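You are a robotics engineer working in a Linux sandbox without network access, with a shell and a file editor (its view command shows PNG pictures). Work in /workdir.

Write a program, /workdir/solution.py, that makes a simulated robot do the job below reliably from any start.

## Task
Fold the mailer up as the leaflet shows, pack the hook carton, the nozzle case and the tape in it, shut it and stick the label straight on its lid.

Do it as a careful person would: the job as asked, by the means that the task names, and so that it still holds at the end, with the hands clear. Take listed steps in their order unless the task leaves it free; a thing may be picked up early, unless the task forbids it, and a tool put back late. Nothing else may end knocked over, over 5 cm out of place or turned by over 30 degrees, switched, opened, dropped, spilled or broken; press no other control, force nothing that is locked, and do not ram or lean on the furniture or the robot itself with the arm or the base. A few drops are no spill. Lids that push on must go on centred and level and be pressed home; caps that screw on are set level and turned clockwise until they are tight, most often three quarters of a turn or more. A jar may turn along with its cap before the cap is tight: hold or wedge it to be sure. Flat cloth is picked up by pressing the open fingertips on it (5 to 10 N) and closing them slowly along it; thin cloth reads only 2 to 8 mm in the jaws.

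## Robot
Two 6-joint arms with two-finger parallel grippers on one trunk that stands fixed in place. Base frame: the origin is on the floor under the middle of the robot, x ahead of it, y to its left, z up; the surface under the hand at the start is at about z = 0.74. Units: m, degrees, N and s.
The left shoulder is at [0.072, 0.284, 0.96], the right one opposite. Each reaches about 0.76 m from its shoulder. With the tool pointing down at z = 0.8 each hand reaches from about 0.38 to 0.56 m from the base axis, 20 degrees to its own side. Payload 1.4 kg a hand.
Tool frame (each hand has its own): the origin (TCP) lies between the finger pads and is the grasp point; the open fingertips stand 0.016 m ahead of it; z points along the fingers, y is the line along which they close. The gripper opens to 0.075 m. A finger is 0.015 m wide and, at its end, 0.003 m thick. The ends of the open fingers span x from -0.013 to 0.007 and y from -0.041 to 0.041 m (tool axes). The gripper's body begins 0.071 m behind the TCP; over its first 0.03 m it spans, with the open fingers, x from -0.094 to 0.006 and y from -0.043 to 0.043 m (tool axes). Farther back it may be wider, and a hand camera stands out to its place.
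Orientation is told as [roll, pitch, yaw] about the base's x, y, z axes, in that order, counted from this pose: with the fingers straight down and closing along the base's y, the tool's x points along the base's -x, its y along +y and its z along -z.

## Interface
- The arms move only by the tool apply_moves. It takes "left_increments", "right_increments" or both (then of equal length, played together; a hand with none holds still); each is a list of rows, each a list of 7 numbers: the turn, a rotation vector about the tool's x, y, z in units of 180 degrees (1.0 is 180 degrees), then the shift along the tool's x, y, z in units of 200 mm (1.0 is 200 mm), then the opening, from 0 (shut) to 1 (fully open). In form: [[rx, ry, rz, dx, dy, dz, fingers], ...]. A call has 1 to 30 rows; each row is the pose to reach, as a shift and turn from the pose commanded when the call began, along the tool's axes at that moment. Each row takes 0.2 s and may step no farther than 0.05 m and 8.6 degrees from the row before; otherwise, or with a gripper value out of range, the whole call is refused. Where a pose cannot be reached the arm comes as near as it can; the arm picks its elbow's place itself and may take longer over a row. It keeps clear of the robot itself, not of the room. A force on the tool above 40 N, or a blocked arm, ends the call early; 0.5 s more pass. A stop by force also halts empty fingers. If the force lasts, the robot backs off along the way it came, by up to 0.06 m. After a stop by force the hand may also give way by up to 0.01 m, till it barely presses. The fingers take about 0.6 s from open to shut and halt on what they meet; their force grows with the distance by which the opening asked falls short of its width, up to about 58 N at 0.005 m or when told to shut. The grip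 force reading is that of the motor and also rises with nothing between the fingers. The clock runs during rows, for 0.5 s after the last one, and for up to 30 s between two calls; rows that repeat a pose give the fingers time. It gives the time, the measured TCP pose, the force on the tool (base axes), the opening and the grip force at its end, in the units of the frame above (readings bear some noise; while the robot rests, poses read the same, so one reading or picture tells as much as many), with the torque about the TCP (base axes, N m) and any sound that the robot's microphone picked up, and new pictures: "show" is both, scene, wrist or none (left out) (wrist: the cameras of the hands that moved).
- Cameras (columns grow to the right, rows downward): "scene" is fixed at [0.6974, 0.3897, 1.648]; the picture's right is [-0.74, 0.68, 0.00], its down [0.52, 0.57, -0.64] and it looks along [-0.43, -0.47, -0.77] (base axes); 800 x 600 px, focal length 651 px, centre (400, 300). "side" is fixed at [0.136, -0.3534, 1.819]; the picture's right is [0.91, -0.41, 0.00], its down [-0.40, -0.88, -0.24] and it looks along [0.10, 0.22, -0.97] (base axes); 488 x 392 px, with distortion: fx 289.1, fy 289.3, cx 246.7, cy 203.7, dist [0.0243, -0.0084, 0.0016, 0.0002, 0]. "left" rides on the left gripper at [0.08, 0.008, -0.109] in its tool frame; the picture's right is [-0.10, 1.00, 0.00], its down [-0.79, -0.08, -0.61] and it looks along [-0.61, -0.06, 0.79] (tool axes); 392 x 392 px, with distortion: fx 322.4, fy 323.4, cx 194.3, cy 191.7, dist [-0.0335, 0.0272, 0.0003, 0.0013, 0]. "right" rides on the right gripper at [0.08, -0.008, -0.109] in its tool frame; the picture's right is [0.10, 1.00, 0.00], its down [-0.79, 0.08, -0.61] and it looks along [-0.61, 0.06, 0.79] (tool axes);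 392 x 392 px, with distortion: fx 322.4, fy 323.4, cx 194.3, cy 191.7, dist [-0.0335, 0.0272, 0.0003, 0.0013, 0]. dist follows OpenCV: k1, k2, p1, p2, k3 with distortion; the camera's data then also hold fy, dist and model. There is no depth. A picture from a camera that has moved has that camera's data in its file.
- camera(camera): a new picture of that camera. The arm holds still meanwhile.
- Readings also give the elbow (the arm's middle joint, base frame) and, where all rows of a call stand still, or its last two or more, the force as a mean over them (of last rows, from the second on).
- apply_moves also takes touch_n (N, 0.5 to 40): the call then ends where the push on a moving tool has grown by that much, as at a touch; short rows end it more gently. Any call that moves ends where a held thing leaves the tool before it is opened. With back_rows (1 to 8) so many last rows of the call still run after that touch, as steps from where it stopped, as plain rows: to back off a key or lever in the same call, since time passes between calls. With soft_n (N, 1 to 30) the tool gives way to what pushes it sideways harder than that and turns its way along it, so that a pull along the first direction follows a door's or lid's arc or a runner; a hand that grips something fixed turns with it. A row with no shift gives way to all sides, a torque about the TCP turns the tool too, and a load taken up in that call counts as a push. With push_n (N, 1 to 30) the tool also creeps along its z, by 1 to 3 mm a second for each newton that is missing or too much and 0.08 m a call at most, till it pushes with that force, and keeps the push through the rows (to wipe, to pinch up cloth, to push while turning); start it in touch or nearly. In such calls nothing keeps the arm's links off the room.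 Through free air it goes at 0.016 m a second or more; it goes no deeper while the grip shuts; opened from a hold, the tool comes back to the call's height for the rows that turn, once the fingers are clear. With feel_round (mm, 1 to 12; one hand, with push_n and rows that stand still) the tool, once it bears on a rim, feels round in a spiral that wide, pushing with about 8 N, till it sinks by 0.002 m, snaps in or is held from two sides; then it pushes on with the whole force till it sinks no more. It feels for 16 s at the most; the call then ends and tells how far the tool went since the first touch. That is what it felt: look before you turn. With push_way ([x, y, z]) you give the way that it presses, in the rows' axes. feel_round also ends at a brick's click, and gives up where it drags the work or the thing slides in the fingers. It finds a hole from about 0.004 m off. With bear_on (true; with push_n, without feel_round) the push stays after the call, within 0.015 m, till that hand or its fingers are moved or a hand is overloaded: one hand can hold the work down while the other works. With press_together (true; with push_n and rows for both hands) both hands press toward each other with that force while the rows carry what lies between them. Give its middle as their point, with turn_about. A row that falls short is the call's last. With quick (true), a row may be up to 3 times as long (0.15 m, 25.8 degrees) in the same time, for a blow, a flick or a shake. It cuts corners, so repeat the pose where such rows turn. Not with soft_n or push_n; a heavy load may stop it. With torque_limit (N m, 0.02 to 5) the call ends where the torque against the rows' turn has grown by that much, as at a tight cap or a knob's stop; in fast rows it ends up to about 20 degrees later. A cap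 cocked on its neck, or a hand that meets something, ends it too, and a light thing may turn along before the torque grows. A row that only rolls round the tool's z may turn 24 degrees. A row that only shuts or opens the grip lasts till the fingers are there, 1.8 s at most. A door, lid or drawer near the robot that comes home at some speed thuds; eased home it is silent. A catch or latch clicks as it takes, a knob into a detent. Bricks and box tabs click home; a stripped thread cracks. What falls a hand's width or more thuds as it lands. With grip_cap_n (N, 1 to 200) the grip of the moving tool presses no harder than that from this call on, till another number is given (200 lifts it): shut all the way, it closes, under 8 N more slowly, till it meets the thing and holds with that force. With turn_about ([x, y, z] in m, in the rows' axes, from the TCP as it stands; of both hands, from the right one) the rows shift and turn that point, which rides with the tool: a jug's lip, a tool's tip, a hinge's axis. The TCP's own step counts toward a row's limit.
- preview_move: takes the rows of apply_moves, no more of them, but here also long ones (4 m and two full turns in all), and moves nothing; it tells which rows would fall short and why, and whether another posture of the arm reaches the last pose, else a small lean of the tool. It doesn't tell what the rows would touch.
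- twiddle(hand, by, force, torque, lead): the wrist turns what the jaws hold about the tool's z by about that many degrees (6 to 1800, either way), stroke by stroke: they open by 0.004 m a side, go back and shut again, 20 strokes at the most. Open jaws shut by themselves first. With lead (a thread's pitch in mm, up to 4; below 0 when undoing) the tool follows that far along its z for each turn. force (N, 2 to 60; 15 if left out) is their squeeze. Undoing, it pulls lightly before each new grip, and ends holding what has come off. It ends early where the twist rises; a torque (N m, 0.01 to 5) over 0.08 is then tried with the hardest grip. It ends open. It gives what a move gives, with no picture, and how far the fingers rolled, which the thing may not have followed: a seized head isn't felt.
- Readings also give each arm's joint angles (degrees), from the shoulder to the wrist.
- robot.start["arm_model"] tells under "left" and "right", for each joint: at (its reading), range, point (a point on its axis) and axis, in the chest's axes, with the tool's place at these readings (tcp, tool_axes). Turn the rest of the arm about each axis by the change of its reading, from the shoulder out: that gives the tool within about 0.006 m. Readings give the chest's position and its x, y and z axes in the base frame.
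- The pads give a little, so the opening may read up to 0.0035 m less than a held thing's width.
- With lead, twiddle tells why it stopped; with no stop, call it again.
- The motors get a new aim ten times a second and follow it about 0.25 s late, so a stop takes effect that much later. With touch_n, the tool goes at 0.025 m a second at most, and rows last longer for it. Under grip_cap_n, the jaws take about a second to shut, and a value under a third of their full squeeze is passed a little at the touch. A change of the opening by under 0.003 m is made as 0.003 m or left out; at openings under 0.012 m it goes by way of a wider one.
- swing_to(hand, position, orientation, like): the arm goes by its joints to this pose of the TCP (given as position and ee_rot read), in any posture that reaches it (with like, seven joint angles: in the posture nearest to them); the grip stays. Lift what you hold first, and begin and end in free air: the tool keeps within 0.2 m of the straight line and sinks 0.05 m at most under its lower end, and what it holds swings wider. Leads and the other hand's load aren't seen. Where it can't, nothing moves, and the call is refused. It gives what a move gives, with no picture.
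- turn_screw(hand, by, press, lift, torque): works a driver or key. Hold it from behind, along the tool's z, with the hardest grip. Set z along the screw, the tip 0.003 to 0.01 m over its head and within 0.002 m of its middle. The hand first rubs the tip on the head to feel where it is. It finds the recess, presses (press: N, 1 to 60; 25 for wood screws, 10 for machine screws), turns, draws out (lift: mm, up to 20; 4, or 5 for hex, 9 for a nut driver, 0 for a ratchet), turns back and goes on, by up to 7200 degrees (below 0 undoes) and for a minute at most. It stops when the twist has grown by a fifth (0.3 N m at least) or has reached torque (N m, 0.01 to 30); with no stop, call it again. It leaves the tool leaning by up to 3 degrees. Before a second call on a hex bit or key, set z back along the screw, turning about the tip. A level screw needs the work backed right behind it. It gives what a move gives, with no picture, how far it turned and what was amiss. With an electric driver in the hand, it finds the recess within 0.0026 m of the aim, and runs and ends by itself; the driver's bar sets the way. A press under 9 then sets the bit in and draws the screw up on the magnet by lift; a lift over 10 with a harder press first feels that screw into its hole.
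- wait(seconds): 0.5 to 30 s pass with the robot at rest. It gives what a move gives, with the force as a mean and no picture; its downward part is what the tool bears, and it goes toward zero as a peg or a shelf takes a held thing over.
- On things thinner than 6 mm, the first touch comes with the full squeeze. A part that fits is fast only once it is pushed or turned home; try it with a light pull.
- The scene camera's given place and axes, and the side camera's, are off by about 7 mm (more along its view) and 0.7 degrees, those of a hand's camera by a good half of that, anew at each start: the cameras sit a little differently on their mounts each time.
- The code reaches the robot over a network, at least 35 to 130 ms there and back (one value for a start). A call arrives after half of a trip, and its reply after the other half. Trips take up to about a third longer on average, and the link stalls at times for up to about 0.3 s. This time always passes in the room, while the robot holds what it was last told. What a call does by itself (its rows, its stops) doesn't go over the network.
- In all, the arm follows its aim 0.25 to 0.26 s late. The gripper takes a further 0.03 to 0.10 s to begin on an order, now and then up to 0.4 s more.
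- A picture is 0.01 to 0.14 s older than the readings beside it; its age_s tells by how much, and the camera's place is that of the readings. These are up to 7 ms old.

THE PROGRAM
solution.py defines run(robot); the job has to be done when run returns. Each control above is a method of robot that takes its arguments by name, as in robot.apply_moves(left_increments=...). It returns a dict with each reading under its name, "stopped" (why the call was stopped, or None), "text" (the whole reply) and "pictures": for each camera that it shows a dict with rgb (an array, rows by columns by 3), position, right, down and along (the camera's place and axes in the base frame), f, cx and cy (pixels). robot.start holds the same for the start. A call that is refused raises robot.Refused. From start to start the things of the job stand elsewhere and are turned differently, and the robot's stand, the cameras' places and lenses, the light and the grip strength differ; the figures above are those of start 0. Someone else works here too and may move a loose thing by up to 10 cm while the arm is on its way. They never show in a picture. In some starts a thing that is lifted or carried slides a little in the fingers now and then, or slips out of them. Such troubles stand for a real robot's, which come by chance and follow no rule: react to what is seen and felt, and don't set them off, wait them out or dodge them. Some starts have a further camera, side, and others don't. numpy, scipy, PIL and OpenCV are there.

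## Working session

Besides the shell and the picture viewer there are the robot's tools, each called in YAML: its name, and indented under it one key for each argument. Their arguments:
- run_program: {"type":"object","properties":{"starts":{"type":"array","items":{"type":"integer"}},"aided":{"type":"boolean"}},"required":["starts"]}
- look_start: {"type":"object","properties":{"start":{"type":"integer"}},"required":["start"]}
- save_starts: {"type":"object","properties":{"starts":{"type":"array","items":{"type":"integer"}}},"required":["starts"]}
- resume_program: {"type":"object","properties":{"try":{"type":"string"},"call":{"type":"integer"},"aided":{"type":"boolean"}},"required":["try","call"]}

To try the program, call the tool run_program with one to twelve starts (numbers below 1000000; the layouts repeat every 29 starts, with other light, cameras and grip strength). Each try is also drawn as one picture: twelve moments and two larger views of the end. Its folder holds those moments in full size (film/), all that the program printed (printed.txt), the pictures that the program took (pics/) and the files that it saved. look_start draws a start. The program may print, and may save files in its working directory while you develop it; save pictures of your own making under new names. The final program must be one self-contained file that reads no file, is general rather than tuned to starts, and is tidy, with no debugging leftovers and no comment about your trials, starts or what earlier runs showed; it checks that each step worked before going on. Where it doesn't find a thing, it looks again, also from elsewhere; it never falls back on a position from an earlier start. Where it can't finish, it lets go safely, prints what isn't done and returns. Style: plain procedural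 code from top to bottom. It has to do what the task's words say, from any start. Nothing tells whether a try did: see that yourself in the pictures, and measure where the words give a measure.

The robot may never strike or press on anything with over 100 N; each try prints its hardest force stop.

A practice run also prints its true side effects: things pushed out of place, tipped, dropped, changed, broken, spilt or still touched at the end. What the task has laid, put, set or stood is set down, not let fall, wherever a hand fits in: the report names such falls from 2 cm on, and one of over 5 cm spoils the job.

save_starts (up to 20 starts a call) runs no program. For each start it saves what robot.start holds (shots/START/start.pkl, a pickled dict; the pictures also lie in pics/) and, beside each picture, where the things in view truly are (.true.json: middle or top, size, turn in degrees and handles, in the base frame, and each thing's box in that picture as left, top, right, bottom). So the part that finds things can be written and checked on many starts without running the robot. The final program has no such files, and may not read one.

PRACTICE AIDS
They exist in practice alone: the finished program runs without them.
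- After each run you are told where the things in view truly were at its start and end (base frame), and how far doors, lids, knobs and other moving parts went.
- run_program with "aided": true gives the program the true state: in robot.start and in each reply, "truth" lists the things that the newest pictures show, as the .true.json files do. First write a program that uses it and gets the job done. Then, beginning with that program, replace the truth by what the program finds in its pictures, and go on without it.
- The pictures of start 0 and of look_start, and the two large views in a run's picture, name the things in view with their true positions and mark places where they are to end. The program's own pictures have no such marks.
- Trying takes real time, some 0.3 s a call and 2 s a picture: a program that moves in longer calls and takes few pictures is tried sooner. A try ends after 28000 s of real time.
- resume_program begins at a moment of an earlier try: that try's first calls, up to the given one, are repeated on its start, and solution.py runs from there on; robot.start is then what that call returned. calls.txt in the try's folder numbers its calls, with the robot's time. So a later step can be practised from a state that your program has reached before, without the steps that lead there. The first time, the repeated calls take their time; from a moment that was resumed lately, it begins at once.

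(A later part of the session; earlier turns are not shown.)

```bash
cd /workdir && cat src/b_cam.py src/c_frame.py
```

```text
# ---------------------------------------------------------------- cameras

Camera = namedtuple("Camera", "p R focal centre dist")
View = namedtuple("View", "name camera rgb hands")


def camera_of(picture):
    axes = Rotation.from_matrix(np.column_stack([picture[k] for k in ("right", "down", "along")])).as_matrix()
    return Camera(np.array(picture["position"], float), axes,
                  np.array([picture["f"], picture.get("fy", picture["f"])]),
                  np.array([picture["cx"], picture["cy"]]), np.array(picture.get("dist", np.zeros(5)), float))


def nudged(camera, change):
    """The camera shifted (mm) and turned (degrees) along its parent's axes."""
    return camera._replace(p=camera.p + change[:3] / 1000, R=turn(change[3:], 1) @ camera.R)


def hand_camera(hand, read, errors=None):
    e = S.errors[hand] if errors is None else errors
    p, R = true_pose(hand, *read, e)
    mount = nudged(S.mount[hand], e[11:])
    return mount._replace(p=p + R @ mount.p, R=R @ mount.R)


def project(camera, points):
    """Pixels of points; those behind the camera or far outside its view land off the picture."""
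    local = (points - camera.p) @ camera.R
    depth = np.maximum(local[..., 2], 1e-3)
    x, y = np.clip(local[..., 0] / depth, -1.5, 1.5), np.clip(local[..., 1] / depth, -1.5, 1.5)
    k1, k2, p1, p2, k3 = camera.dist
    r2 = x * x + y * y
    gain = 1 + r2 * (k1 + r2 * (k2 + r2 * k3))
    bent = np.stack([x * gain + 2 * p1 * x * y + p2 * (r2 + 2 * x * x),
                     y * gain + p1 * (r2 + 2 * y * y) + 2 * p2 * x * y], -1)
    return bent * camera.focal + camera.centre


def balanced(rgb):
    """A bluish or dim picture lifted to good light, going by its grey and its card-coloured parts."""
    spots = np.float32(rgb[::4, ::4]).reshape(-1, 3)
    warmth = np.log((spots[:, 0] + 5) / (spots[:, 2] + 5))
    grey = np.percentile(warmth, 20)
    card = np.percentile(np.append(spots[warmth > grey + 0.25].mean(1), 160), 90)
    return np.float32(rgb * np.exp(min(grey, 0) * np.array([-0.5, 0, 0.5])) * np.clip(160 / card, 1, 2))


def look(name):
    rgb = balanced(S.robot.camera(camera=name)["pictures"][name]["rgb"])
    camera = hand_camera(name, reading(name)) if name in HANDS else S.fixed[name]
    return View(name, camera, rgb, {hand: (*where(hand), S.last[hand + "_opening"]) for hand in HANDS})


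def top_view(view, centre, z, half, cell):
    """The picture laid onto a level plane: rows run along x, columns along y. Also where it has data."""
    steps = np.arange(-round(half / cell), round(half / cell) + 1) * cell
    x, y = np.meshgrid(centre[0] + steps, centre[1] + steps, indexing="ij")
    pixels = project(view.camera, np.stack([x, y, np.full_like(x, z)], -1)).astype(np.float32)
    seen = ((pixels >= 0) & (pixels <= np.array(view.rgb.shape[1::-1]) - 1)).all(-1)
    return cv2.remap(view.rgb, pixels[..., 0], pixels[..., 1], cv2.INTER_LINEAR).astype(np.float32), seen


# ---------------------------------------------------------------- the flat blank

BOARD = 0.003
# Left half of the blank's outline (u, v in mm), in runs that have card on their right.
OUTLINE = [
    [(-118.5, 11), (-118.5, 89)],
    [(-116.5, 91), (-114.8, 115.3), (-100.6, 139.5), (-60, 139.5)],
    [(-55.1, 143), (-55.1, 158)],
    [(-51.2, 160), (-47.8, 227.3), (-42, 227.3)],
    [(-14, 227.3), (14, 227.3)],
    [(42, 227.3), (47.8, 227.3), (51.2, 160)],
    [(55.1, 158), (55.1, 143)],
    [(60, 139.5), (100.6, 139.5), (114.8, 115.3), (115.7, 104)],
    [(127.4, 102.8), (135.4, 113.6), (148.6, 126.4), (165.3, 138), (196.8, 138), (216.5, 84)],
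    [(226, 77.5), (263, 77.5), (272.6, 74.4), (279.5, 67.4), (282.8, 58), (282.8, 0)]]
SLOTS = [[(17, 84.5), (39, 84.5)], [(39, 89), (17, 89)], [(-39, 84.5), (-17, 84.5)], [(-17, 89), (-39, 89)]]


def frame_of(pose):
    """Origin and axes of the mailer from its x, y and yaw."""
    return np.array([pose[0], pose[1], TABLE]), turn(Z, pose[2])


def outline_points(pose):
    """Points along the flat blank's upper edge, and the way out of the card at each."""
    points, normals = [], []
    for line in OUTLINE + SLOTS:
        for a, b in zip(np.array(line[:-1], float), np.array(line[1:], float)):
            length, along = np.linalg.norm(b - a), unit(b - a)
            count = max(1, int((length - 3) / 4))
            for distance in 1.5 + (length - 3) * (np.arange(count) + 0.5) / count:
                for mirror in ([1, 1, 1], [1, -1, 1]):
                    points.append(np.r_[(a + distance * along) / 1000, BOARD] * mirror)
                    normals.append(np.r_[-along[1], along[0], 0] * mirror)
    origin, axes = frame_of(pose)
    return np.array(points) @ axes.T + origin, np.array(normals) @ axes.T


def find_blank(views):
    """Rough x, y and yaw of the blank, by sliding its shape over the card-coloured part of the table."""
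    cell, half, centre = 0.005, 0.7, (0.4, 0.0)
    votes = 0
    for view in views:
        rgb, seen = top_view(view, centre, TABLE, half, cell)
        warmth, bright = np.log((rgb[..., 0] + 5) / (rgb[..., 2] + 5)), rgb.mean(-1)
        lit = seen & (bright > 70)
        warmth -= np.percentile(warmth[lit], 25)
        votes = votes + (lit & (warmth > 0.25) & (warmth < 0.9)) * 1.0 - (lit & (warmth < 0.18) & (bright < 215))
    side = np.array([corner for line in OUTLINE for corner in line]) / 1000
    shape = np.vstack([side, side[::-1] * [1, -1]])
    best = (-np.inf, None)
    for yaw in range(-60, 61, 2):
        inside = np.zeros((131, 131), np.uint8)
        cv2.fillPoly(inside, [np.int32((shape @ turn(Z, yaw)[:2, :2].T / cell + 65)[:, ::-1] * 16)], 1, shift=4)
        rim = cv2.dilate(inside, np.ones((11, 11), np.uint8)) - inside
        score = cv2.filter2D(np.float32(votes), -1, np.float32(inside) - 1.5 * rim, borderType=cv2.BORDER_CONSTANT)
        row, column = np.unravel_index(score.argmax(), score.shape)
        if score.max() / inside.sum() > best[0]:
            best = (score.max() / inside.sum(), np.r_[centre + np.array([row, column]) * cell - half, yaw])
    return best


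def fit_outline(view, pose, reach=40):
    """The camera's true place that puts the blank's outline on its edges in the picture.

    Gives the camera, the covariance of its place (mm, degrees) and how many edge points agree.
    """
    smooth = cv2.GaussianBlur(np.float32(view.rgb), (0, 0), 0.7)
    warmth, bright = smooth[..., 0] - smooth[..., 2], smooth.mean(-1)
    points, normals = outline_points(pose)
    change = np.zeros(6)
    for span in [r for r in (40, 25, 15, 8, 5, 3, 3) if r <= reach]:
        camera = nudged(view.camera, change)
        pixels = project(camera, points)
        along = project(camera, points + 0.001 * np.cross(normals, Z)) - pixels
        out = np.c_[-along[:, 1], along[:, 0]] / (np.linalg.norm(along, axis=1, keepdims=True) + 1e-9)
        out *= np.sign(((project(camera, points + 0.001 * normals) - pixels) * out).sum(1, keepdims=True))
        offsets = np.arange(-span - 3, span + 3.01, 0.5)
        line = (pixels[:, None] + offsets[:, None] * out[:, None])[..., ::-1].transpose(2, 0, 1)
        warm, light = (map_coordinates(layer, line, order=1, cval=np.nan) for layer in (warmth, bright))
        drop = np.nan_to_num((warm[:, 4:-8] - warm[:, 8:-4]) * (light[:, 12:] > 70) * (light[:, :-12] > 90))
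        shift, strength = peak(drop, offsets[6:-6])
        found = strength > 15
        if found.sum() < 20:
            return view.camera, None, 0
        edge = (pixels + shift[:, None] * out)[found]

        def misses(x):
            return ((project(nudged(view.camera, x), points[found]) - edge) * out[found]).sum(1)

        prior = np.diag([1 / 20 ** 2] * 3 + [1 / 6 ** 2] * 3) * max(1, span / 3) ** 3
        change, covariance = robust_steps(misses, change, prior, max(0.5, span / 5))
    return nudged(view.camera, change), covariance, int((np.abs(misses(change)) < 0.7).sum())


def peak(profiles, offsets):
    """Place and height of each row's highest value; no height where that lies at an end."""
    rows, top = np.arange(len(profiles)), profiles.argmax(1)
    inner = np.clip(top, 1, profiles.shape[1] - 2)
    before, height, after = (profiles[rows, inner + k] for k in (-1, 0, 1))
    fraction = np.clip(0.5 * (before - after) / np.minimum(before + after - 2 * height, -1e-6), -1, 1)
    return offsets[inner] + fraction * (offsets[1] - offsets[0]), height * (top == inner)


def robust_steps(misses, x, prior, scale, count=4):
    """Gauss-Newton steps that give little weight to misses far over the scale."""
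    for _ in range(count):
        miss = misses(x)
        slopes = np.column_stack([(misses(x + 0.01 * e) - miss) / 0.01 for e in np.eye(len(x))])
        weight = 1 / (1 + (miss / scale) ** 2)
        normal = slopes.T @ (weight[:, None] * slopes) + prior
        x = x - np.linalg.solve(normal, slopes.T @ (weight * miss) + prior @ x)
    return x, np.linalg.inv(normal)


# ---------------------------------------------------------------- calibration

FINGERTIPS = np.array([[0.006, -0.039, 0.016], [0.006, 0.039, 0.016]])
ERROR_SIZES = np.array([2] * 6 + [6] * 3 + [0.7] * 2 + [4] * 3 + [0.7] * 3, float)


def fingertip_pixels(hand, views):
    """The ends of the open fingers: they stay dark while the background changes."""
    lightest = np.sort([np.float32(view.rgb).mean(-1) for view in views], 0)[-len(views) // 3]
    tips = []
    for guess in project(S.mount[hand], FINGERTIPS):
        left, top = np.int32(guess) - 40
        patch = cv2.resize(lightest[top:top + 85, left:left + 80], None, fx=4, fy=4, interpolation=cv2.INTER_CUBIC)
        dark = patch < (np.percentile(patch, 3) + np.median(patch[:100])) / 2
        _, labels, boxes, _ = cv2.connectedComponentsWithStats(np.uint8(dark))
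        finger = 1 + boxes[1:, cv2.CC_STAT_AREA].argmax()
        end = boxes[finger, cv2.CC_STAT_TOP]
        tips.append([left + (np.where(labels[end + 8] == finger)[0].mean() + 0.5) / 4 - 0.5, top + end / 4 - 0.5])
    return np.array(tips)


def viewing_poses(hand, pose):
    """Tool poses of many kinds from which the hand's camera sees much of the blank."""
    s, (origin, axes) = SIGN[hand], frame_of(pose)
    poses = []
    for u, v, yaw, ahead, inward in [
            (50, 70, -15, 0, 0), (60, 30, 20, -25, 0), (30, 60, 45, 15, 10), (80, 60, 60, -10, 30), (20, 20, 85, 0, 0),
            (40, 60, 90, 30, -5), (60, 90, 115, -10, -10), (70, 20, 110, 10, 35), (40, 100, 55, 5, -20)]:
        R = axes @ turn(Y, -ahead) @ turn(X, -s * inward) @ turn(Z, -s * yaw) @ DOWN
        target = origin + axes @ [u / 1000, s * v / 1000, 0]
        toward_shoulder = unit([0.06, 0.3 * s, TABLE] - target)
        sight = R @ [-0.5, 0, 0.866]
        for retreat in np.arange(0, 0.16, 0.02):
            camera = target + retreat * toward_shoulder + sight * 0.25 / sight[2]
            p = camera - R @ S.mount[hand].p
            if room(hand, p, R) > 5 and camera[0] > 0.2 and p[2] > TABLE + 0.09:
                poses.append((p, R))
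                break
    return poses


def survey(hand, pose):
    """Look at the blank from all round; for each view the reading and the camera's place in the mailer's frame."""
    origin, axes = frame_of(pose)
    views, sightings = [], []
    for p, R in viewing_poses(hand, pose):
        go(hand, p, R, JAW, step=0.045, rest=1)
        views.append(look(hand))
        camera, covariance, count = fit_outline(views[-1], pose)
        if count >= 50:
            spread = np.kron(np.eye(2), axes)
            covariance = spread.T @ covariance @ spread * 0.3 + np.diag([1.0] * 3 + [0.04] * 3)
            sightings.append((reading(hand), axes.T @ (camera.p - origin), axes.T @ camera.R,
                              np.linalg.cholesky(np.linalg.inv(covariance)).T))
    go(hand, *park_pose(hand), step=0.045)
    return sightings, fingertip_pixels(hand, views)


def calibrate(pose, surveys):
    """Set both arms' errors from their surveys, and give the mailer's pose in the frame that they then share."""
    def misses(x):
        origin, axes = frame_of(pose + x[:3] * [0.001, 0.001, 1])
        parts = [x[:3] / [15, 15, 2]]
        for hand, errors in zip(HANDS, x[3:].reshape(2, -1)):
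            sightings, tips = surveys[hand]
            parts += [errors / ERROR_SIZES, (project(nudged(S.mount[hand], errors[11:]), FINGERTIPS) - tips).ravel() / 0.5]
            for read, p, R, weight in sightings:
                camera = hand_camera(hand, read, errors)
                parts.append(weight @ np.r_[(axes.T @ (camera.p - origin) - p) * 1000, turn_of(axes.T @ camera.R @ R.T)])
        return np.concatenate(parts)

    fit = least_squares(misses, np.zeros(37), loss="soft_l1", f_scale=2.0, diff_step=None, max_nfev=25)
    S.errors = dict(zip(HANDS, fit.x[3:].reshape(2, -1)))
    return pose + fit.x[:3] * [0.001, 0.001, 1]


# ---------------------------------------------------------------- poses in the mailer's frame

def stance(yaw=0.0, ahead=0.0, out=0.0):
    """Axes of the left tool in the mailer's frame.

    From pointing down with the camera toward the robot, it is turned about the vertical (90 puts the camera
    inward), leans outward and then points so far ahead.
    """
    return turn(Y, -ahead) @ turn(X, -out) @ turn(Z, yaw) @ DOWN


def at(hand, point, axes, opening=0.0, finger=0, pose=None):
    """Waypoint that puts the fingertips (or with finger 1 or -1, that one's pad) at a point.

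    Point and opening are in mm, in the frame of the mailer or of the given pose. All is told as for the left hand
    and mirrored for the right.
    """
    origin, frame = frame_of(S.pose if pose is None else pose)
    mirror = np.diag([1, SIGN[hand], 1])
    p = (np.array(point) - finger * opening / 2 * axes[:, 1]) / 1000 - axes @ TIP
    return origin + frame @ mirror @ p, frame @ mirror @ axes @ mirror, opening / 1000


def trace(hand, way, pose=None, **options):
    """Take the fingertips along waypoints, each given as for at()."""
    return move({hand: [at(hand, *stop, pose=pose) for stop in way]}, **options)


def polar(angle, along, above=0.0):
    """Level distance from a crease and height of a point on a panel that is folded up by this angle."""
    c, s = np.cos(np.radians(angle)), np.sin(np.radians(angle))
    return along * c - above * s, 1.5 + along * s + above * c


def lag(hand):
    """How far the fingertips are held back from where they were sent (mm, told as for the left hand)."""
    (p, R), (aim_p, aim_R) = where(hand), aim(hand)
    return frame_of(S.pose)[1].T @ (p + R @ TIP - aim_p - aim_R @ TIP) * 1000 * [1, SIGN[hand], 1]


def tip_height(hand):
    p, R = where(hand)
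    return ((p + R @ TIP)[2] - TABLE) * 1000


def bear_down(force, *hands, most=14):
    """Lower or raise the hands, in so many steps at most, till each presses down with about that force."""
    for _ in range(most):
        missing = {hand: force - S.last[hand + "_ft_force"][2] for hand in hands}
        if max(map(abs, missing.values())) < 2.5:
            break
        if min(map(tip_height, hands)) < -15:
            raise Failed("there is no table under the hand")
        move({hand: [(aim(hand)[0] - Z * missing[hand] / STIFFNESS / 1000, aim(hand)[1], S.opening[hand])]
              for hand in hands}, step=0.005)


def lean_on(hand, force=16):
    """Press what the hand holds straight down on the table, by loading each joint with its share of the force."""
    q, missing = joints(hand, *reading(hand)), Z * force
    slopes = np.array([tool_pose(hand, q + 0.01 * e)[0] - tool_pose(hand, q)[0] for e in np.eye(6)]) / np.radians(0.01)
    for _ in range(3):
        q = q - np.degrees(slopes @ missing / JOINT_STIFFNESS)
        reached = go(hand, *true_pose(hand, *tool_pose(hand, q)), step=0.01, swing=3)
        missing = Z * (force - S.last[hand + "_ft_force"][2]) * 0.7
        if missing[2] < 2.5 or not reached:
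            break
    rep("lean", hand)  #dev


def hold(hand, u, v, axes):
    """Pin the card to the table with the fingertips."""
    travel({hand: at(hand, (u, v, 70), axes)})
    trace(hand, [((u, v, 14), axes)])
    trace(hand, [((u, v, 3), axes)], step=0.006)
    bear_down(13, hand)


def feel_table(hand, stop):
    """Press a fingertip on the table at this stop, and tell how far over the stop the table is felt (mm)."""
    point, *rest = stop
    trace(hand, [(np.add(point, [0, 0, 12]), *rest)])
    trace(hand, [stop], step=0.005)
    start = tip_height(hand) - lag(hand)[2]
    bear_down(13, hand)
    return tip_height(hand) - start


def lift_edge(hand, u, v, length, top=48, opening=55):
    """Pry a flat side panel off the table: one pad pushes on its cut edge and takes it up briskly by friction.

    While the edge is on the pad it holds the fingers back, which tells that it came along.
    """
    def pad(out, z):
        return (u, v + out, z), stance(0, 3, 8), opening, 1

    trace(hand, [pad(10, 50)])
    for push in (14, 17, 11, 20):
        floor = feel_table(hand, pad(10, 0))
        trace(hand, [pad(9, floor - 0.5), pad(-push, floor - 0.5)], step=0.005)
        arc = [polar(angle, length) for angle in np.linspace(0, top, 4)[1:]]
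        trace(hand, [pad(out - length - push, floor + z - 2.5) for out, z in arc], step=0.02)
        held = lag(hand)[1] > 6.5
        print("lift: floor %.1f held %.1f" % (floor, lag(hand)[1]))  #dev
        trace(hand, [pad(12, 45)])
        if held:
            return
    raise Failed("a panel does not come off the table")


def pause(seconds):
    S.last = S.robot.wait(seconds=seconds)
```

```bash
cd /workdir && cat src/d_model.py src/d_see.py src/d_z_place.py
```

```text
# ---------------------------------------------------------------- the mailer as hinged panels

def both_sides(half):
    return half + [(u, -v) for u, v in half[::-1]]


# Each panel: the one it hangs on, the way from its crease to its end, how far out that crease lies, and its
# outline in the flat blank (mm). Side panels are given for the left and mirrored.
MIDDLE_PANELS = {
    "front": ("base", (-1, 0), 54, both_sides([(-54, 90), (-118.5, 90), (-118.5, 10), (-113, 8.5), (-109.5, 4)])),
    "back": ("base", (1, 0), 54, both_sides([(54, 90), (118.5, 90)])),
    "lid": ("back", (1, 0), 118.5, both_sides([(118.5, 82.5), (223, 82.5)])),
    "flap": ("lid", (1, 0), 223, both_sides([(223, 77.5), (263, 77.5), (272.6, 74.4), (279.5, 67.4), (282.8, 58)]))}
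SIDE_PANELS = {
    "front ear": ("front", 90, [(-116.5, 90), (-114.8, 115.3), (-100.6, 139.5), (-60, 139.5), (-56, 90)]),
    "back ear": ("back", 90, [(56, 90), (60, 139.5), (100.6, 139.5), (114.8, 115.3), (116.5, 90)]),
    "wing": ("lid", 82.5, [(120, 82.5), (127.4, 102.8), (135.4, 113.6), (148.6, 126.4), (165.3, 138), (196.8, 138),
                           (217, 82.5)]),
    "outer": ("base", 93.3, [(-55.1, 93.3), (-55.1, 158.4), (55.1, 158.4), (55.1, 93.3)]),
    "top": ("outer", 158.4, [(-51.2, 158.4), (-51.2, 165.1), (51.2, 165.1), (51.2, 158.4)]),
    "inner": ("top", 165.1, [(-51, 165.1), (-47.8, 227.3), (47.8, 227.3), (51, 165.1)])}
PANELS = {"base": (None, None, 0, both_sides([(-54, 93.3), (54, 93.3)])), **MIDDLE_PANELS}
for _hand in HANDS:
    for _name, (_parent, _crease, _outline) in SIDE_PANELS.items():
        PANELS[_hand + " " + _name] = (_parent if _parent in PANELS else _hand + " " + _parent, (0, SIGN[_hand]),
                                       _crease, [(u, v * SIGN[_hand]) for u, v in _outline[::SIGN[_hand]]])


def placings(folds):
    """For each panel the turn and shift (mm) that take it from the flat blank to its place in the mailer's frame."""
    placed = {"base": (np.eye(3), np.zeros(3))}
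    for name, (parent, way, crease, _) in list(PANELS.items())[1:]:
        R, p = placed[parent]
        hinge = np.array([way[0] * crease, way[1] * crease, 1.5])
        fold = turn([way[1], -way[0], 0], folds.get(name, 0))
        placed[name] = R @ fold, p + R @ (hinge - fold @ hinge)
    return placed


def grip(panel, folds, uv, slant, opening=0.0):
    """Stop that pinches a left panel at a point of the flat blank.

    Seen on the flat blank, the hand comes from the left, or by the slant from the lid's side.
    """
    R, p = placings(folds)[panel]
    back = R @ [np.sin(np.radians(slant)), np.cos(np.radians(slant)), 0]
    return R @ np.r_[uv, 1.5] + p, np.column_stack([np.cross(R[:, 2], back), -R[:, 2], -back]), opening


# ---------------------------------------------------------------- seeing the mailer

HINGES = list(PANELS)[1:]
Edges = namedtuple("Edges", "panel flat pixels out free weight")


def panel_tables():
    """A map of the flat blank that tells the panel at each mm, and points along all panels' outlines."""
    flat, marks = np.full((440, 500), -1, np.int8), []
    for index, (*_, outline) in enumerate(PANELS.values()):
        corners = np.array(outline, float)
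        cv2.fillPoly(flat, [np.int32((corners + [130, 250])[:, ::-1] * 16)], index, shift=4)
        sense = np.sign(cv2.contourArea(np.float32(corners), oriented=True))
        for a, b in zip(corners, np.roll(corners, -1, 0)):
            count, along = int(np.linalg.norm(b - a) / 5), unit(b - a)
            marks += [(index, *(a + (b - a) * (k + 0.5) / count), 1.5, sense * along[1], -sense * along[0], 0)
                      for k in range(count)]
    marks = np.array(marks)
    return flat, np.int32(marks[:, 0]), marks[:, 1:4], marks[:, 4:]


FLAT_MAP, MARK_PANEL, MARK_AT, MARK_OUT = panel_tables()


def panels_at(state):
    """Turn and shift (mm) of each panel, from the mailer's x, y, z, roll, pitch and yaw and its folds."""
    axes = turn(Z, state[5]) @ turn([state[3], state[4], 0], 1)
    R, p = map(np.array, zip(*placings(dict(zip(HINGES, state[6:]))).values()))
    return axes @ R, p @ axes.T + state[:3] + [0, 0, TABLE * 1000]


def first_hit(panels, eye, targets):
    """For the ray to each target: how far before it the first panel lies (mm), and the target's height over that."""
    R, p = panels
    start, end = np.einsum("pi,pij->pj", eye - p, R)[:, None], (targets - p[:, None]) @ R
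    part = (1.5 - start[..., 2]) / (end[..., 2] - start[..., 2] + 1e-9)
    u, v = (np.clip(start[..., k] + part * (end[..., k] - start[..., k]) + shift + 0.5, 0, size - 1).astype(int)
            for k, shift, size in zip((0, 1), (130, 250), FLAT_MAP.shape))
    part = np.where((FLAT_MAP[u, v] == np.arange(len(R))[:, None]) & (part > 0), part, np.inf)
    height = np.abs(end[part.argmin(0), np.arange(len(targets)), 2] - 1.5)
    return (1 - part.min(0)) * np.linalg.norm(targets - eye, axis=1), height


def block(xs, ys, zs):
    return np.array([(x, y, z) for x in xs for y in ys for z in zs]) / 1000


def robot_mask(view):
    """Where in the picture the arms may hide something."""
    mask = np.zeros(view.rgb.shape[:2], np.uint8)
    for hand, (p, R, opening) in view.hands.items():
        half = opening * 500
        parts = [np.vstack([block((-8, 8), (s * half - s, s * (half + 4)), [17]),
                            block((-38, 8), (s * half - s, s * (half + 13)), [-16]),
                            block((-64, 8), (s * half - s, s * (half + 25)), [-45, -70])]) for s in (1, -1)]
        parts.append(block((-96, 10), (-52, 52), (-105, -60)))
        if hand != view.name:
            parts += [block((-75, -13), (-31, 31), (-205, -100)), block((-10, 98), (-18, 18), (-135, -102))]
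            chain = arm_chain(hand, joints(hand, p, R))[0]
            for centre in np.vstack([np.linspace(a, b, 6) for a, b in zip(chain, chain[1:])]):
                depth = (centre - view.camera.p) @ view.camera.R[:, 2]
                if depth > 0.08 and view.name not in HANDS:
                    cv2.circle(mask, np.int32(project(view.camera, centre)).tolist(), int(0.048 * view.camera.focal[0] / depth), 1, -1)
        for part in parts:
            points = part @ R.T + p
            points = points[(points - view.camera.p) @ view.camera.R[:, 2] > 0.01]
            if len(points) > 2:
                cv2.fillConvexPoly(mask, cv2.convexHull(np.int32(project(view.camera, points))), 1)
    return cv2.dilate(mask, np.ones((7, 7) if view.name in HANDS else (5, 5), np.uint8)) > 0


def layers(view):
    """The picture's warmth and brightness, blank where the arms are."""
    smooth = cv2.GaussianBlur(np.float32(view.rgb), (0, 0), 0.7)
    smooth[robot_mask(view)] = np.nan
    return np.dstack([smooth[..., 0] - smooth[..., 2], smooth.mean(-1)])


def card_colour(warm, light):
    return np.clip((warm / (light + 10) - 0.22) / 0.15, 0, 1)


def seen_edges(camera, panels, marks):
    """Those marks that lie on an outline of the card as this camera sees it."""
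    panel, eye = MARK_PANEL[marks], camera.p * 1000
    R, p = panels[0][panel], panels[1][panel]
    points, outward = np.einsum("nij,nj->ni", R, MARK_AT[marks]) + p, np.einsum("nij,nj->ni", R, MARK_OUT[marks])
    rays, along = points - eye, np.cross(outward, R[:, :, 2])
    face = -np.sign((outward * rays).sum(1) * (R[:, :, 2] * rays).sum(1))[:, None]
    points += 1.5 * face * R[:, :, 2]
    aside = np.cross(along, rays)
    aside *= np.sign((aside * (outward + face * R[:, :, 2])).sum(1, keepdims=True)) / np.linalg.norm(aside, axis=1)[:, None]
    wide = 1 + 2 * np.linalg.norm(rays, axis=1, keepdims=True) / camera.focal[0]
    before, height = first_hit(panels, eye, np.vstack([points - aside, points + 2.5 * aside, points - wide * aside]))
    (inside, outside, farther), (own, gap, _) = before.reshape(3, -1), height.reshape(3, -1)
    free = np.isinf(outside)
    pixels = project(camera, points / 1000)
    step = project(camera, (points + along) / 1000) - pixels
    length = np.linalg.norm(step, axis=1) + 1e-9
    out = np.c_[-step[:, 1], step[:, 0]] / length[:, None]
    out *= np.sign(((project(camera, (points + aside) / 1000) - pixels) * out).sum(1, keepdims=True))
    keep = ((inside < 0) | (own < 2.6)) & (free | (outside < 0) & (gap > 5))
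    keep &= np.isfinite(farther) & (rays @ camera.R[:, 2] > 40)
    edges = Edges(panel, MARK_AT[marks] + 1.5 * face * Z, pixels, out, free, np.minimum(1, length * 1.5))
    return Edges(*(field[keep] for field in edges))


def find_edges(picture, edges, span):
    """Search across each edge for so many pixels: where the card ends, and how clearly (0 to 1; nan where hidden)."""
    if not len(edges.pixels):
        return np.zeros(0), np.zeros(0)
    offsets, along = np.arange(-span - 3, span + 3.01, 0.5), edges.out[:, ::-1] * [-1, 1]
    line = edges.pixels[:, None] + offsets[:, None] * edges.out[:, None]
    warm, light = np.mean([cv2.remap(picture, np.float32(line + k * along[:, None]), None, cv2.INTER_LINEAR,
                                     borderValue=(np.nan,) * 4) for k in (-1.5, 0, 1.5)], 0).transpose(2, 0, 1)
    card = card_colour(warm, light)
    ending = (warm[:, 4:-8] - warm[:, 8:-4]) / (0.14 * light[:, :-12] + 5) * card[:, :-12] * (1 - 0.7 * card[:, 12:])
    shading = np.abs(np.log((light[:, 4:-8] + 10) / (light[:, 8:-4] + 10))) / 0.1 * card[:, :-12] * card[:, 12:]
    response = np.maximum(ending, np.tanh(shading / 1.5) * np.where(edges.free, 0.6, 1)[:, None])
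    hidden = np.isnan(response[:, len(offsets) // 2 - 6])
    shift, strength = peak(np.nan_to_num(response) * (1 - 0.2 * (offsets[6:-6] / span) ** 2), offsets[6:-6])
    return shift, np.where(hidden, np.nan, np.clip(strength, 0, 1))


def agreement(cameras, pictures, state, marks, span=2):
    """How many of the marks' edges the pictures show, less a share of those that they ought to show."""
    panels, total = panels_at(state), 0
    for camera, picture in zip(cameras, pictures):
        edges = seen_edges(camera, panels, marks)
        total += np.nansum(edges.weight * (find_edges(picture, edges, span)[1] - np.where(edges.free, 0.45, 0.35)))
    return total


def fit_mailer(views, guess, doubt):
    """The mailer's state that puts its edges on those in the pictures, from a guess and its doubt.

    Each camera may be off by its play (mm, degrees). Gives the state and the share of its outline that was found.
    """
    pictures, count, marks = [layers(view) for view in views], len(guess), np.arange(len(MARK_AT))
    sizes = np.concatenate([doubt] + [np.repeat(S.play[view.name], 3) for view in views])
    x = np.zeros(len(sizes))

    def cameras(x):
        return [nudged(view.camera, change) for view, change in zip(views, x[count:].reshape(-1, 6))]

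    def settle(x, reach):
        panels, matches, shares = panels_at(guess + x[:count]), [], np.zeros(2)
        for camera, picture in zip(cameras(x), pictures):
            edges = seen_edges(camera, panels, marks)
            scale = camera.focal[0] / max(200, np.linalg.norm(panels[1][0] - camera.p * 1000))
            span = max(2, round(reach * scale))
            shift, strength = find_edges(picture, edges, span)
            use = (strength > 0.4) & (edges.free | (reach < 7))
            noise = np.hypot(0.4, np.where(edges.free, 0.5, 1.2) * scale) + (span - 2) / 4
            matches.append((edges.panel[use], edges.flat[use], (edges.pixels + shift[:, None] * edges.out)[use],
                            (edges.out * (np.sqrt(strength * edges.weight) / noise)[:, None])[use]))
            shares += (edges.free & use).sum(), (edges.free & ~np.isnan(strength)).sum()

        def misses(x):
            R, p = panels_at(guess + x[:count])
            return np.concatenate([
                ((project(camera, (np.einsum("nij,nj->ni", R[panel], flat) + p[panel]) / 1000) - found) * out).sum(1)
                for camera, (panel, flat, found, out) in zip(cameras(x), matches)])

        return robust_steps(misses, x, np.diag(4 / sizes ** 2), 1.0, 2)[0], shares[0] / max(shares[1], 40)

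    def scan(x, hinge):
        index, below = 6 + HINGES.index(hinge), {hinge}
        for name, (parent, *_) in PANELS.items():
            below |= {name} if parent in below else set()
        moved = marks[np.isin(MARK_PANEL, [list(PANELS).index(name) for name in below])]
        changes = np.r_[-108:-20:4, -20:20:1 if hinge in ("back", "lid") else 2, 20:109:4]
        changes = changes[np.abs(guess[index] + changes - 45) < 75]
        moved, views_now, trial = moved[::1 + len(moved) // 150], cameras(x), np.tile(x, (len(changes), 1))
        trial[:, index] = changes
        merit = [agreement(views_now, pictures, guess + row[:count], moved) for row in trial]
        return trial[np.argmax(merit - 12 * changes ** 2 / (changes ** 2 + 400))]

    for reach in (24, 16, 10, 6, 4):
        x, share = settle(x, reach)
    for hinge in HINGES:
        if doubt[6 + HINGES.index(hinge)] > 4:
            x = scan(x, hinge)
    for reach in (5, 3, 2, 2):
        x, share = settle(x, reach)
    return guess + x[:count], share


def search_mailer(views, state):
    """The state shifted and turned to where most of the mailer lies on card in the pictures."""
    R, p = (part[MARK_PANEL] for part in panels_at(state))
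    origin = np.r_[state[:2], 0]
    points = (np.einsum("nij,nj->ni", R, MARK_AT - 5 * MARK_OUT) + p - origin)[::5]
    shifts = np.array([(x, y, 0) for x in range(-128, 129, 8) for y in range(-128, 129, 8)])
    cards, best = [np.nan_to_num(card_colour(*layers(view).transpose(2, 0, 1)), nan=0.5) for view in views], (0, state)
    for yaw in range(-40, 41, 5):
        moved = (points @ turn(Z, yaw).T + shifts[:, None] + origin) / 1000
        score = sum(cv2.remap(card, np.float32(project(view.camera, moved)), None, cv2.INTER_NEAREST, borderValue=0.5).mean(1)
                    for view, card in zip(views, cards))
        if score.max() > best[0]:
            best = score.max(), state + np.r_[shifts[score.argmax()], 0, 0, yaw, np.zeros(len(HINGES))]
    return best[1]


VIEWPOINTS = {"side": ((-30, 165, 140), stance(-60, 5, 22), 75), "front": ((-70, 72, 160), stance(0, 28, 0), 75),
              "above": ((-25, 45, 150), stance(-90, 5, 8), 75), "lid": ((0, 85, 150), stance(-90, 5, -8), 75)}


def locate(*hands, worked=(), viewpoint="side"):
    """Bring these hands' cameras to the mailer and measure its pose and folds. Gives the views by name.

    Worked holds the folds that were just made, with the angles that they should have.
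    """
    S.folds.update(worked)
    doubt = np.r_[10, 10, 0.7, 1, 1, 4, [0.1 if hinge in S.locked else 8 if hinge in worked else
                                         3 if abs(S.folds[hinge]) > 4 else 1 for hinge in HINGES]]
    for _ in range(3):
        if hands:
            travel({hand: at(hand, *VIEWPOINTS[viewpoint]) for hand in hands})
        views = [look(name) for name in (*S.fixed, *HANDS)]
        guess = np.r_[S.pose[:2] * 1000, 0, 0, 0, S.pose[2], [S.folds[hinge] for hinge in HINGES]]
        state, share = fit_mailer(views, guess, doubt)
        if share < 0.75:
            print("wide search, share %.2f" % share)  #dev
            wide = fit_mailer(views, search_mailer(views, guess), np.where(doubt == 3, 8, doubt))
            state, share = max((state, share), wide, key=lambda fit: fit[1])
        S.share, S.state = share, state  #dev
        if share > 0.55:
            S.pose, S.folds = np.r_[state[:2] / 1000, state[5]], dict(zip(HINGES, state[6:]))
            if np.linalg.norm(state[:2] - guess[:2]) < 45:
                return {view.name: view for view in views}
    raise Failed("the mailer is not seen as it should be")


# ---------------------------------------------------------------- room on the table

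# What the mailer and the hands take up low over the table in each part of the job (u, v in mm).
FOOTPRINTS = {
    "flat": [(-120, -140), (-55, -228), (55, -228), (120, -201), (197, -138), (283, -70), (283, 70), (197, 138),
             (55, 228), (-55, 228), (-120, 140)],
    "walls": [(-120, -207), (-55, -228), (55, -228), (55, 228), (-55, 228), (-120, 180)],
    "right side": [(-90, -130), (-15, -250), (45, -250), (55, 228), (-55, 228)],
    "left side": [(-180, 215), (-45, 330), (80, 330), (180, 270), (60, -130), (-60, -130)],
    "wings": [(-60, -110), (60, -110), (75, 300), (15, 300), (-180, 110)],
    "box": [(-60, -100), (60, -100), (60, 180), (-180, 180)]}


def gap_between(*outlines):
    """Distance between two outlines; below 0, how deep one reaches into the other."""
    return min(-cv2.pointPolygonTest(np.float32(other), point.tolist(), True) for corners, other in (outlines, outlines[::-1])
               for point in np.linspace(corners, np.roll(corners, -1, 0), 8).reshape(-1, 2))


def free_y(footprint, spots, low, high):
    """The y, near the present one, at which a footprint clears the tray and the feeder at each (x, yaw)."""
    def merit(y):
        gap = min(gap_between(FOOTPRINTS[footprint] @ turn(Z, yaw)[:2, :2].T / 1000 + [x, y], obstacle)
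                  for x, yaw in spots for obstacle in S.obstacles)
        return min(gap, 0.035) - 0.05 * abs(y - S.pose[1])

    return max(np.arange(low, high + 0.001, 0.005), key=merit)


def note_obstacles(views):
    """Outlines of the tray, in which the things lie in a row, and of the feeder with its label."""
    goods, label = np.array([search(name, views)[:2] for name in GOODS]), search("label", views)
    row = max((a - b for a in goods for b in goods), key=np.linalg.norm)
    S.obstacles = [patch(*bounds) @ turn(Z, yaw)[:2, :2].T / 1000 + centre for bounds, yaw, centre in (
        ((-130, 130, -65, 65), np.degrees(np.arctan2(row[1], row[0])), goods.mean(0)), ((-46, 96, -60, 60), label[2], label[:2]))]


def blank_goal():
    """Where the flat blank is best worked on."""
    x = max(np.clip(S.pose[0], 0.3, 0.35), S.edge + 0.03)
    return np.array([x, free_y("flat", [(x, 3)], -0.13, 0.1), 3])


def drag_blank():
    """Slide the flat blank to its goal under both hands' fingertips, sideways first, making up for what the arms give."""
    def over(hand, z):
        return at(hand, (along[hand], 100, z), axes)

    start, goal, axes = S.pose, blank_goal(), stance(-90, 5, 15)
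    nearest = max(0.37, S.edge + 0.03 + max(0, start[0] - goal[0]))
    along = {hand: np.clip(1000 * (nearest - at(hand, (0, 100, 0), axes)[0][0]), -75, 85) for hand in HANDS}
    travel({hand: over(hand, 70) for hand in HANDS})
    move({hand: [over(hand, 14)] for hand in HANDS}, step=0.01)
    bear_down(12, *HANDS)
    landed = {hand: where(hand)[0] - over(hand, 0)[0] for hand in HANDS}
    aside, poses = np.array([start[0], goal[1], start[2]]), []
    for a, b in ((start, aside), (aside, goal)):
        poses += [*np.linspace(a, b, int(np.abs((b - a) / [0.03, 0.03, 6]).max()) + 2)[1:], b]
    for S.pose in poses:
        ways = {}
        for hand in HANDS:
            p, R, _ = over(hand, 0)
            p = p + landed[hand] + np.clip(aim(hand)[0] - where(hand)[0], -0.027, 0.027)
            ways[hand] = [(np.r_[p[:2], aim(hand)[0][2]], R, 0)]
        move(ways, step=0.01, swing=3)
        bear_down(12, *HANDS)
    rep("dragged")  #dev
    move({hand: [(where(hand)[0], aim(hand)[1], 0), over(hand, 90)] for hand in HANDS}, step=0.015)
    park(*HANDS)


def see_blank():
    """Set the flat blank's rough pose; gives the fixed cameras' views."""
    views = [look(name) for name in S.fixed]
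    score, S.pose = find_blank(views)
    if score < 0.4 * len(views):
        score, S.pose = find_blank(views + [look(hand) for hand in HANDS])
    print("blank %.2f" % score, S.pose * [1000, 1000, 1])  #dev
    if score < 0.4 * len(views):
        raise Failed("the flat mailer is not found")
    return views


def note_edge():
    """The table is only known to reach as near to the robot as the blank lay at first: nothing is pressed nearer."""
    pictures = S.robot.start["pictures"]
    _, first = find_blank([View(name, camera, balanced(pictures[name]["rgb"]), {}) for name, camera in S.fixed.items()])
    S.edge = min(first[0] - 0.12, 0.352)
    S.home = max(0.39, S.edge + 0.072)


def find_mailer():
    """Bring the blank within easy reach, and use it as the target that calibrates the arms and the cameras."""
    move({hand: [park_pose(hand)] for hand in HANDS}, step=0.045)
    note_obstacles(see_blank())
    note_edge()
    for attempt in range(6):
        if attempt < 4 and (np.abs(S.pose - blank_goal()) > [0.021, 0.016, 5.5]).any():
            drag_blank()
            see_blank()
            continue
        pose, surveys = S.pose, {hand: survey(hand, S.pose) for hand in HANDS}
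        views = see_blank()
        print("sightings", [len(sightings) for sightings, _ in surveys.values()])  #dev
        if (np.abs(S.pose - pose) < [0.008, 0.008, 3]).all() and min(len(sightings) for sightings, _ in surveys.values()) > 3:
            break
    else:
        raise Failed("the mailer is not seen well enough")
    S.pose = calibrate(pose, surveys)
    for view in views:
        camera, _, count = fit_outline(view, S.pose, reach=15)
        if count >= 110:
            S.fixed[view.name], S.play[view.name] = camera, (1, 0.03)
    note_obstacles([view._replace(camera=S.fixed[view.name]) for view in views])
    note_edge()
```

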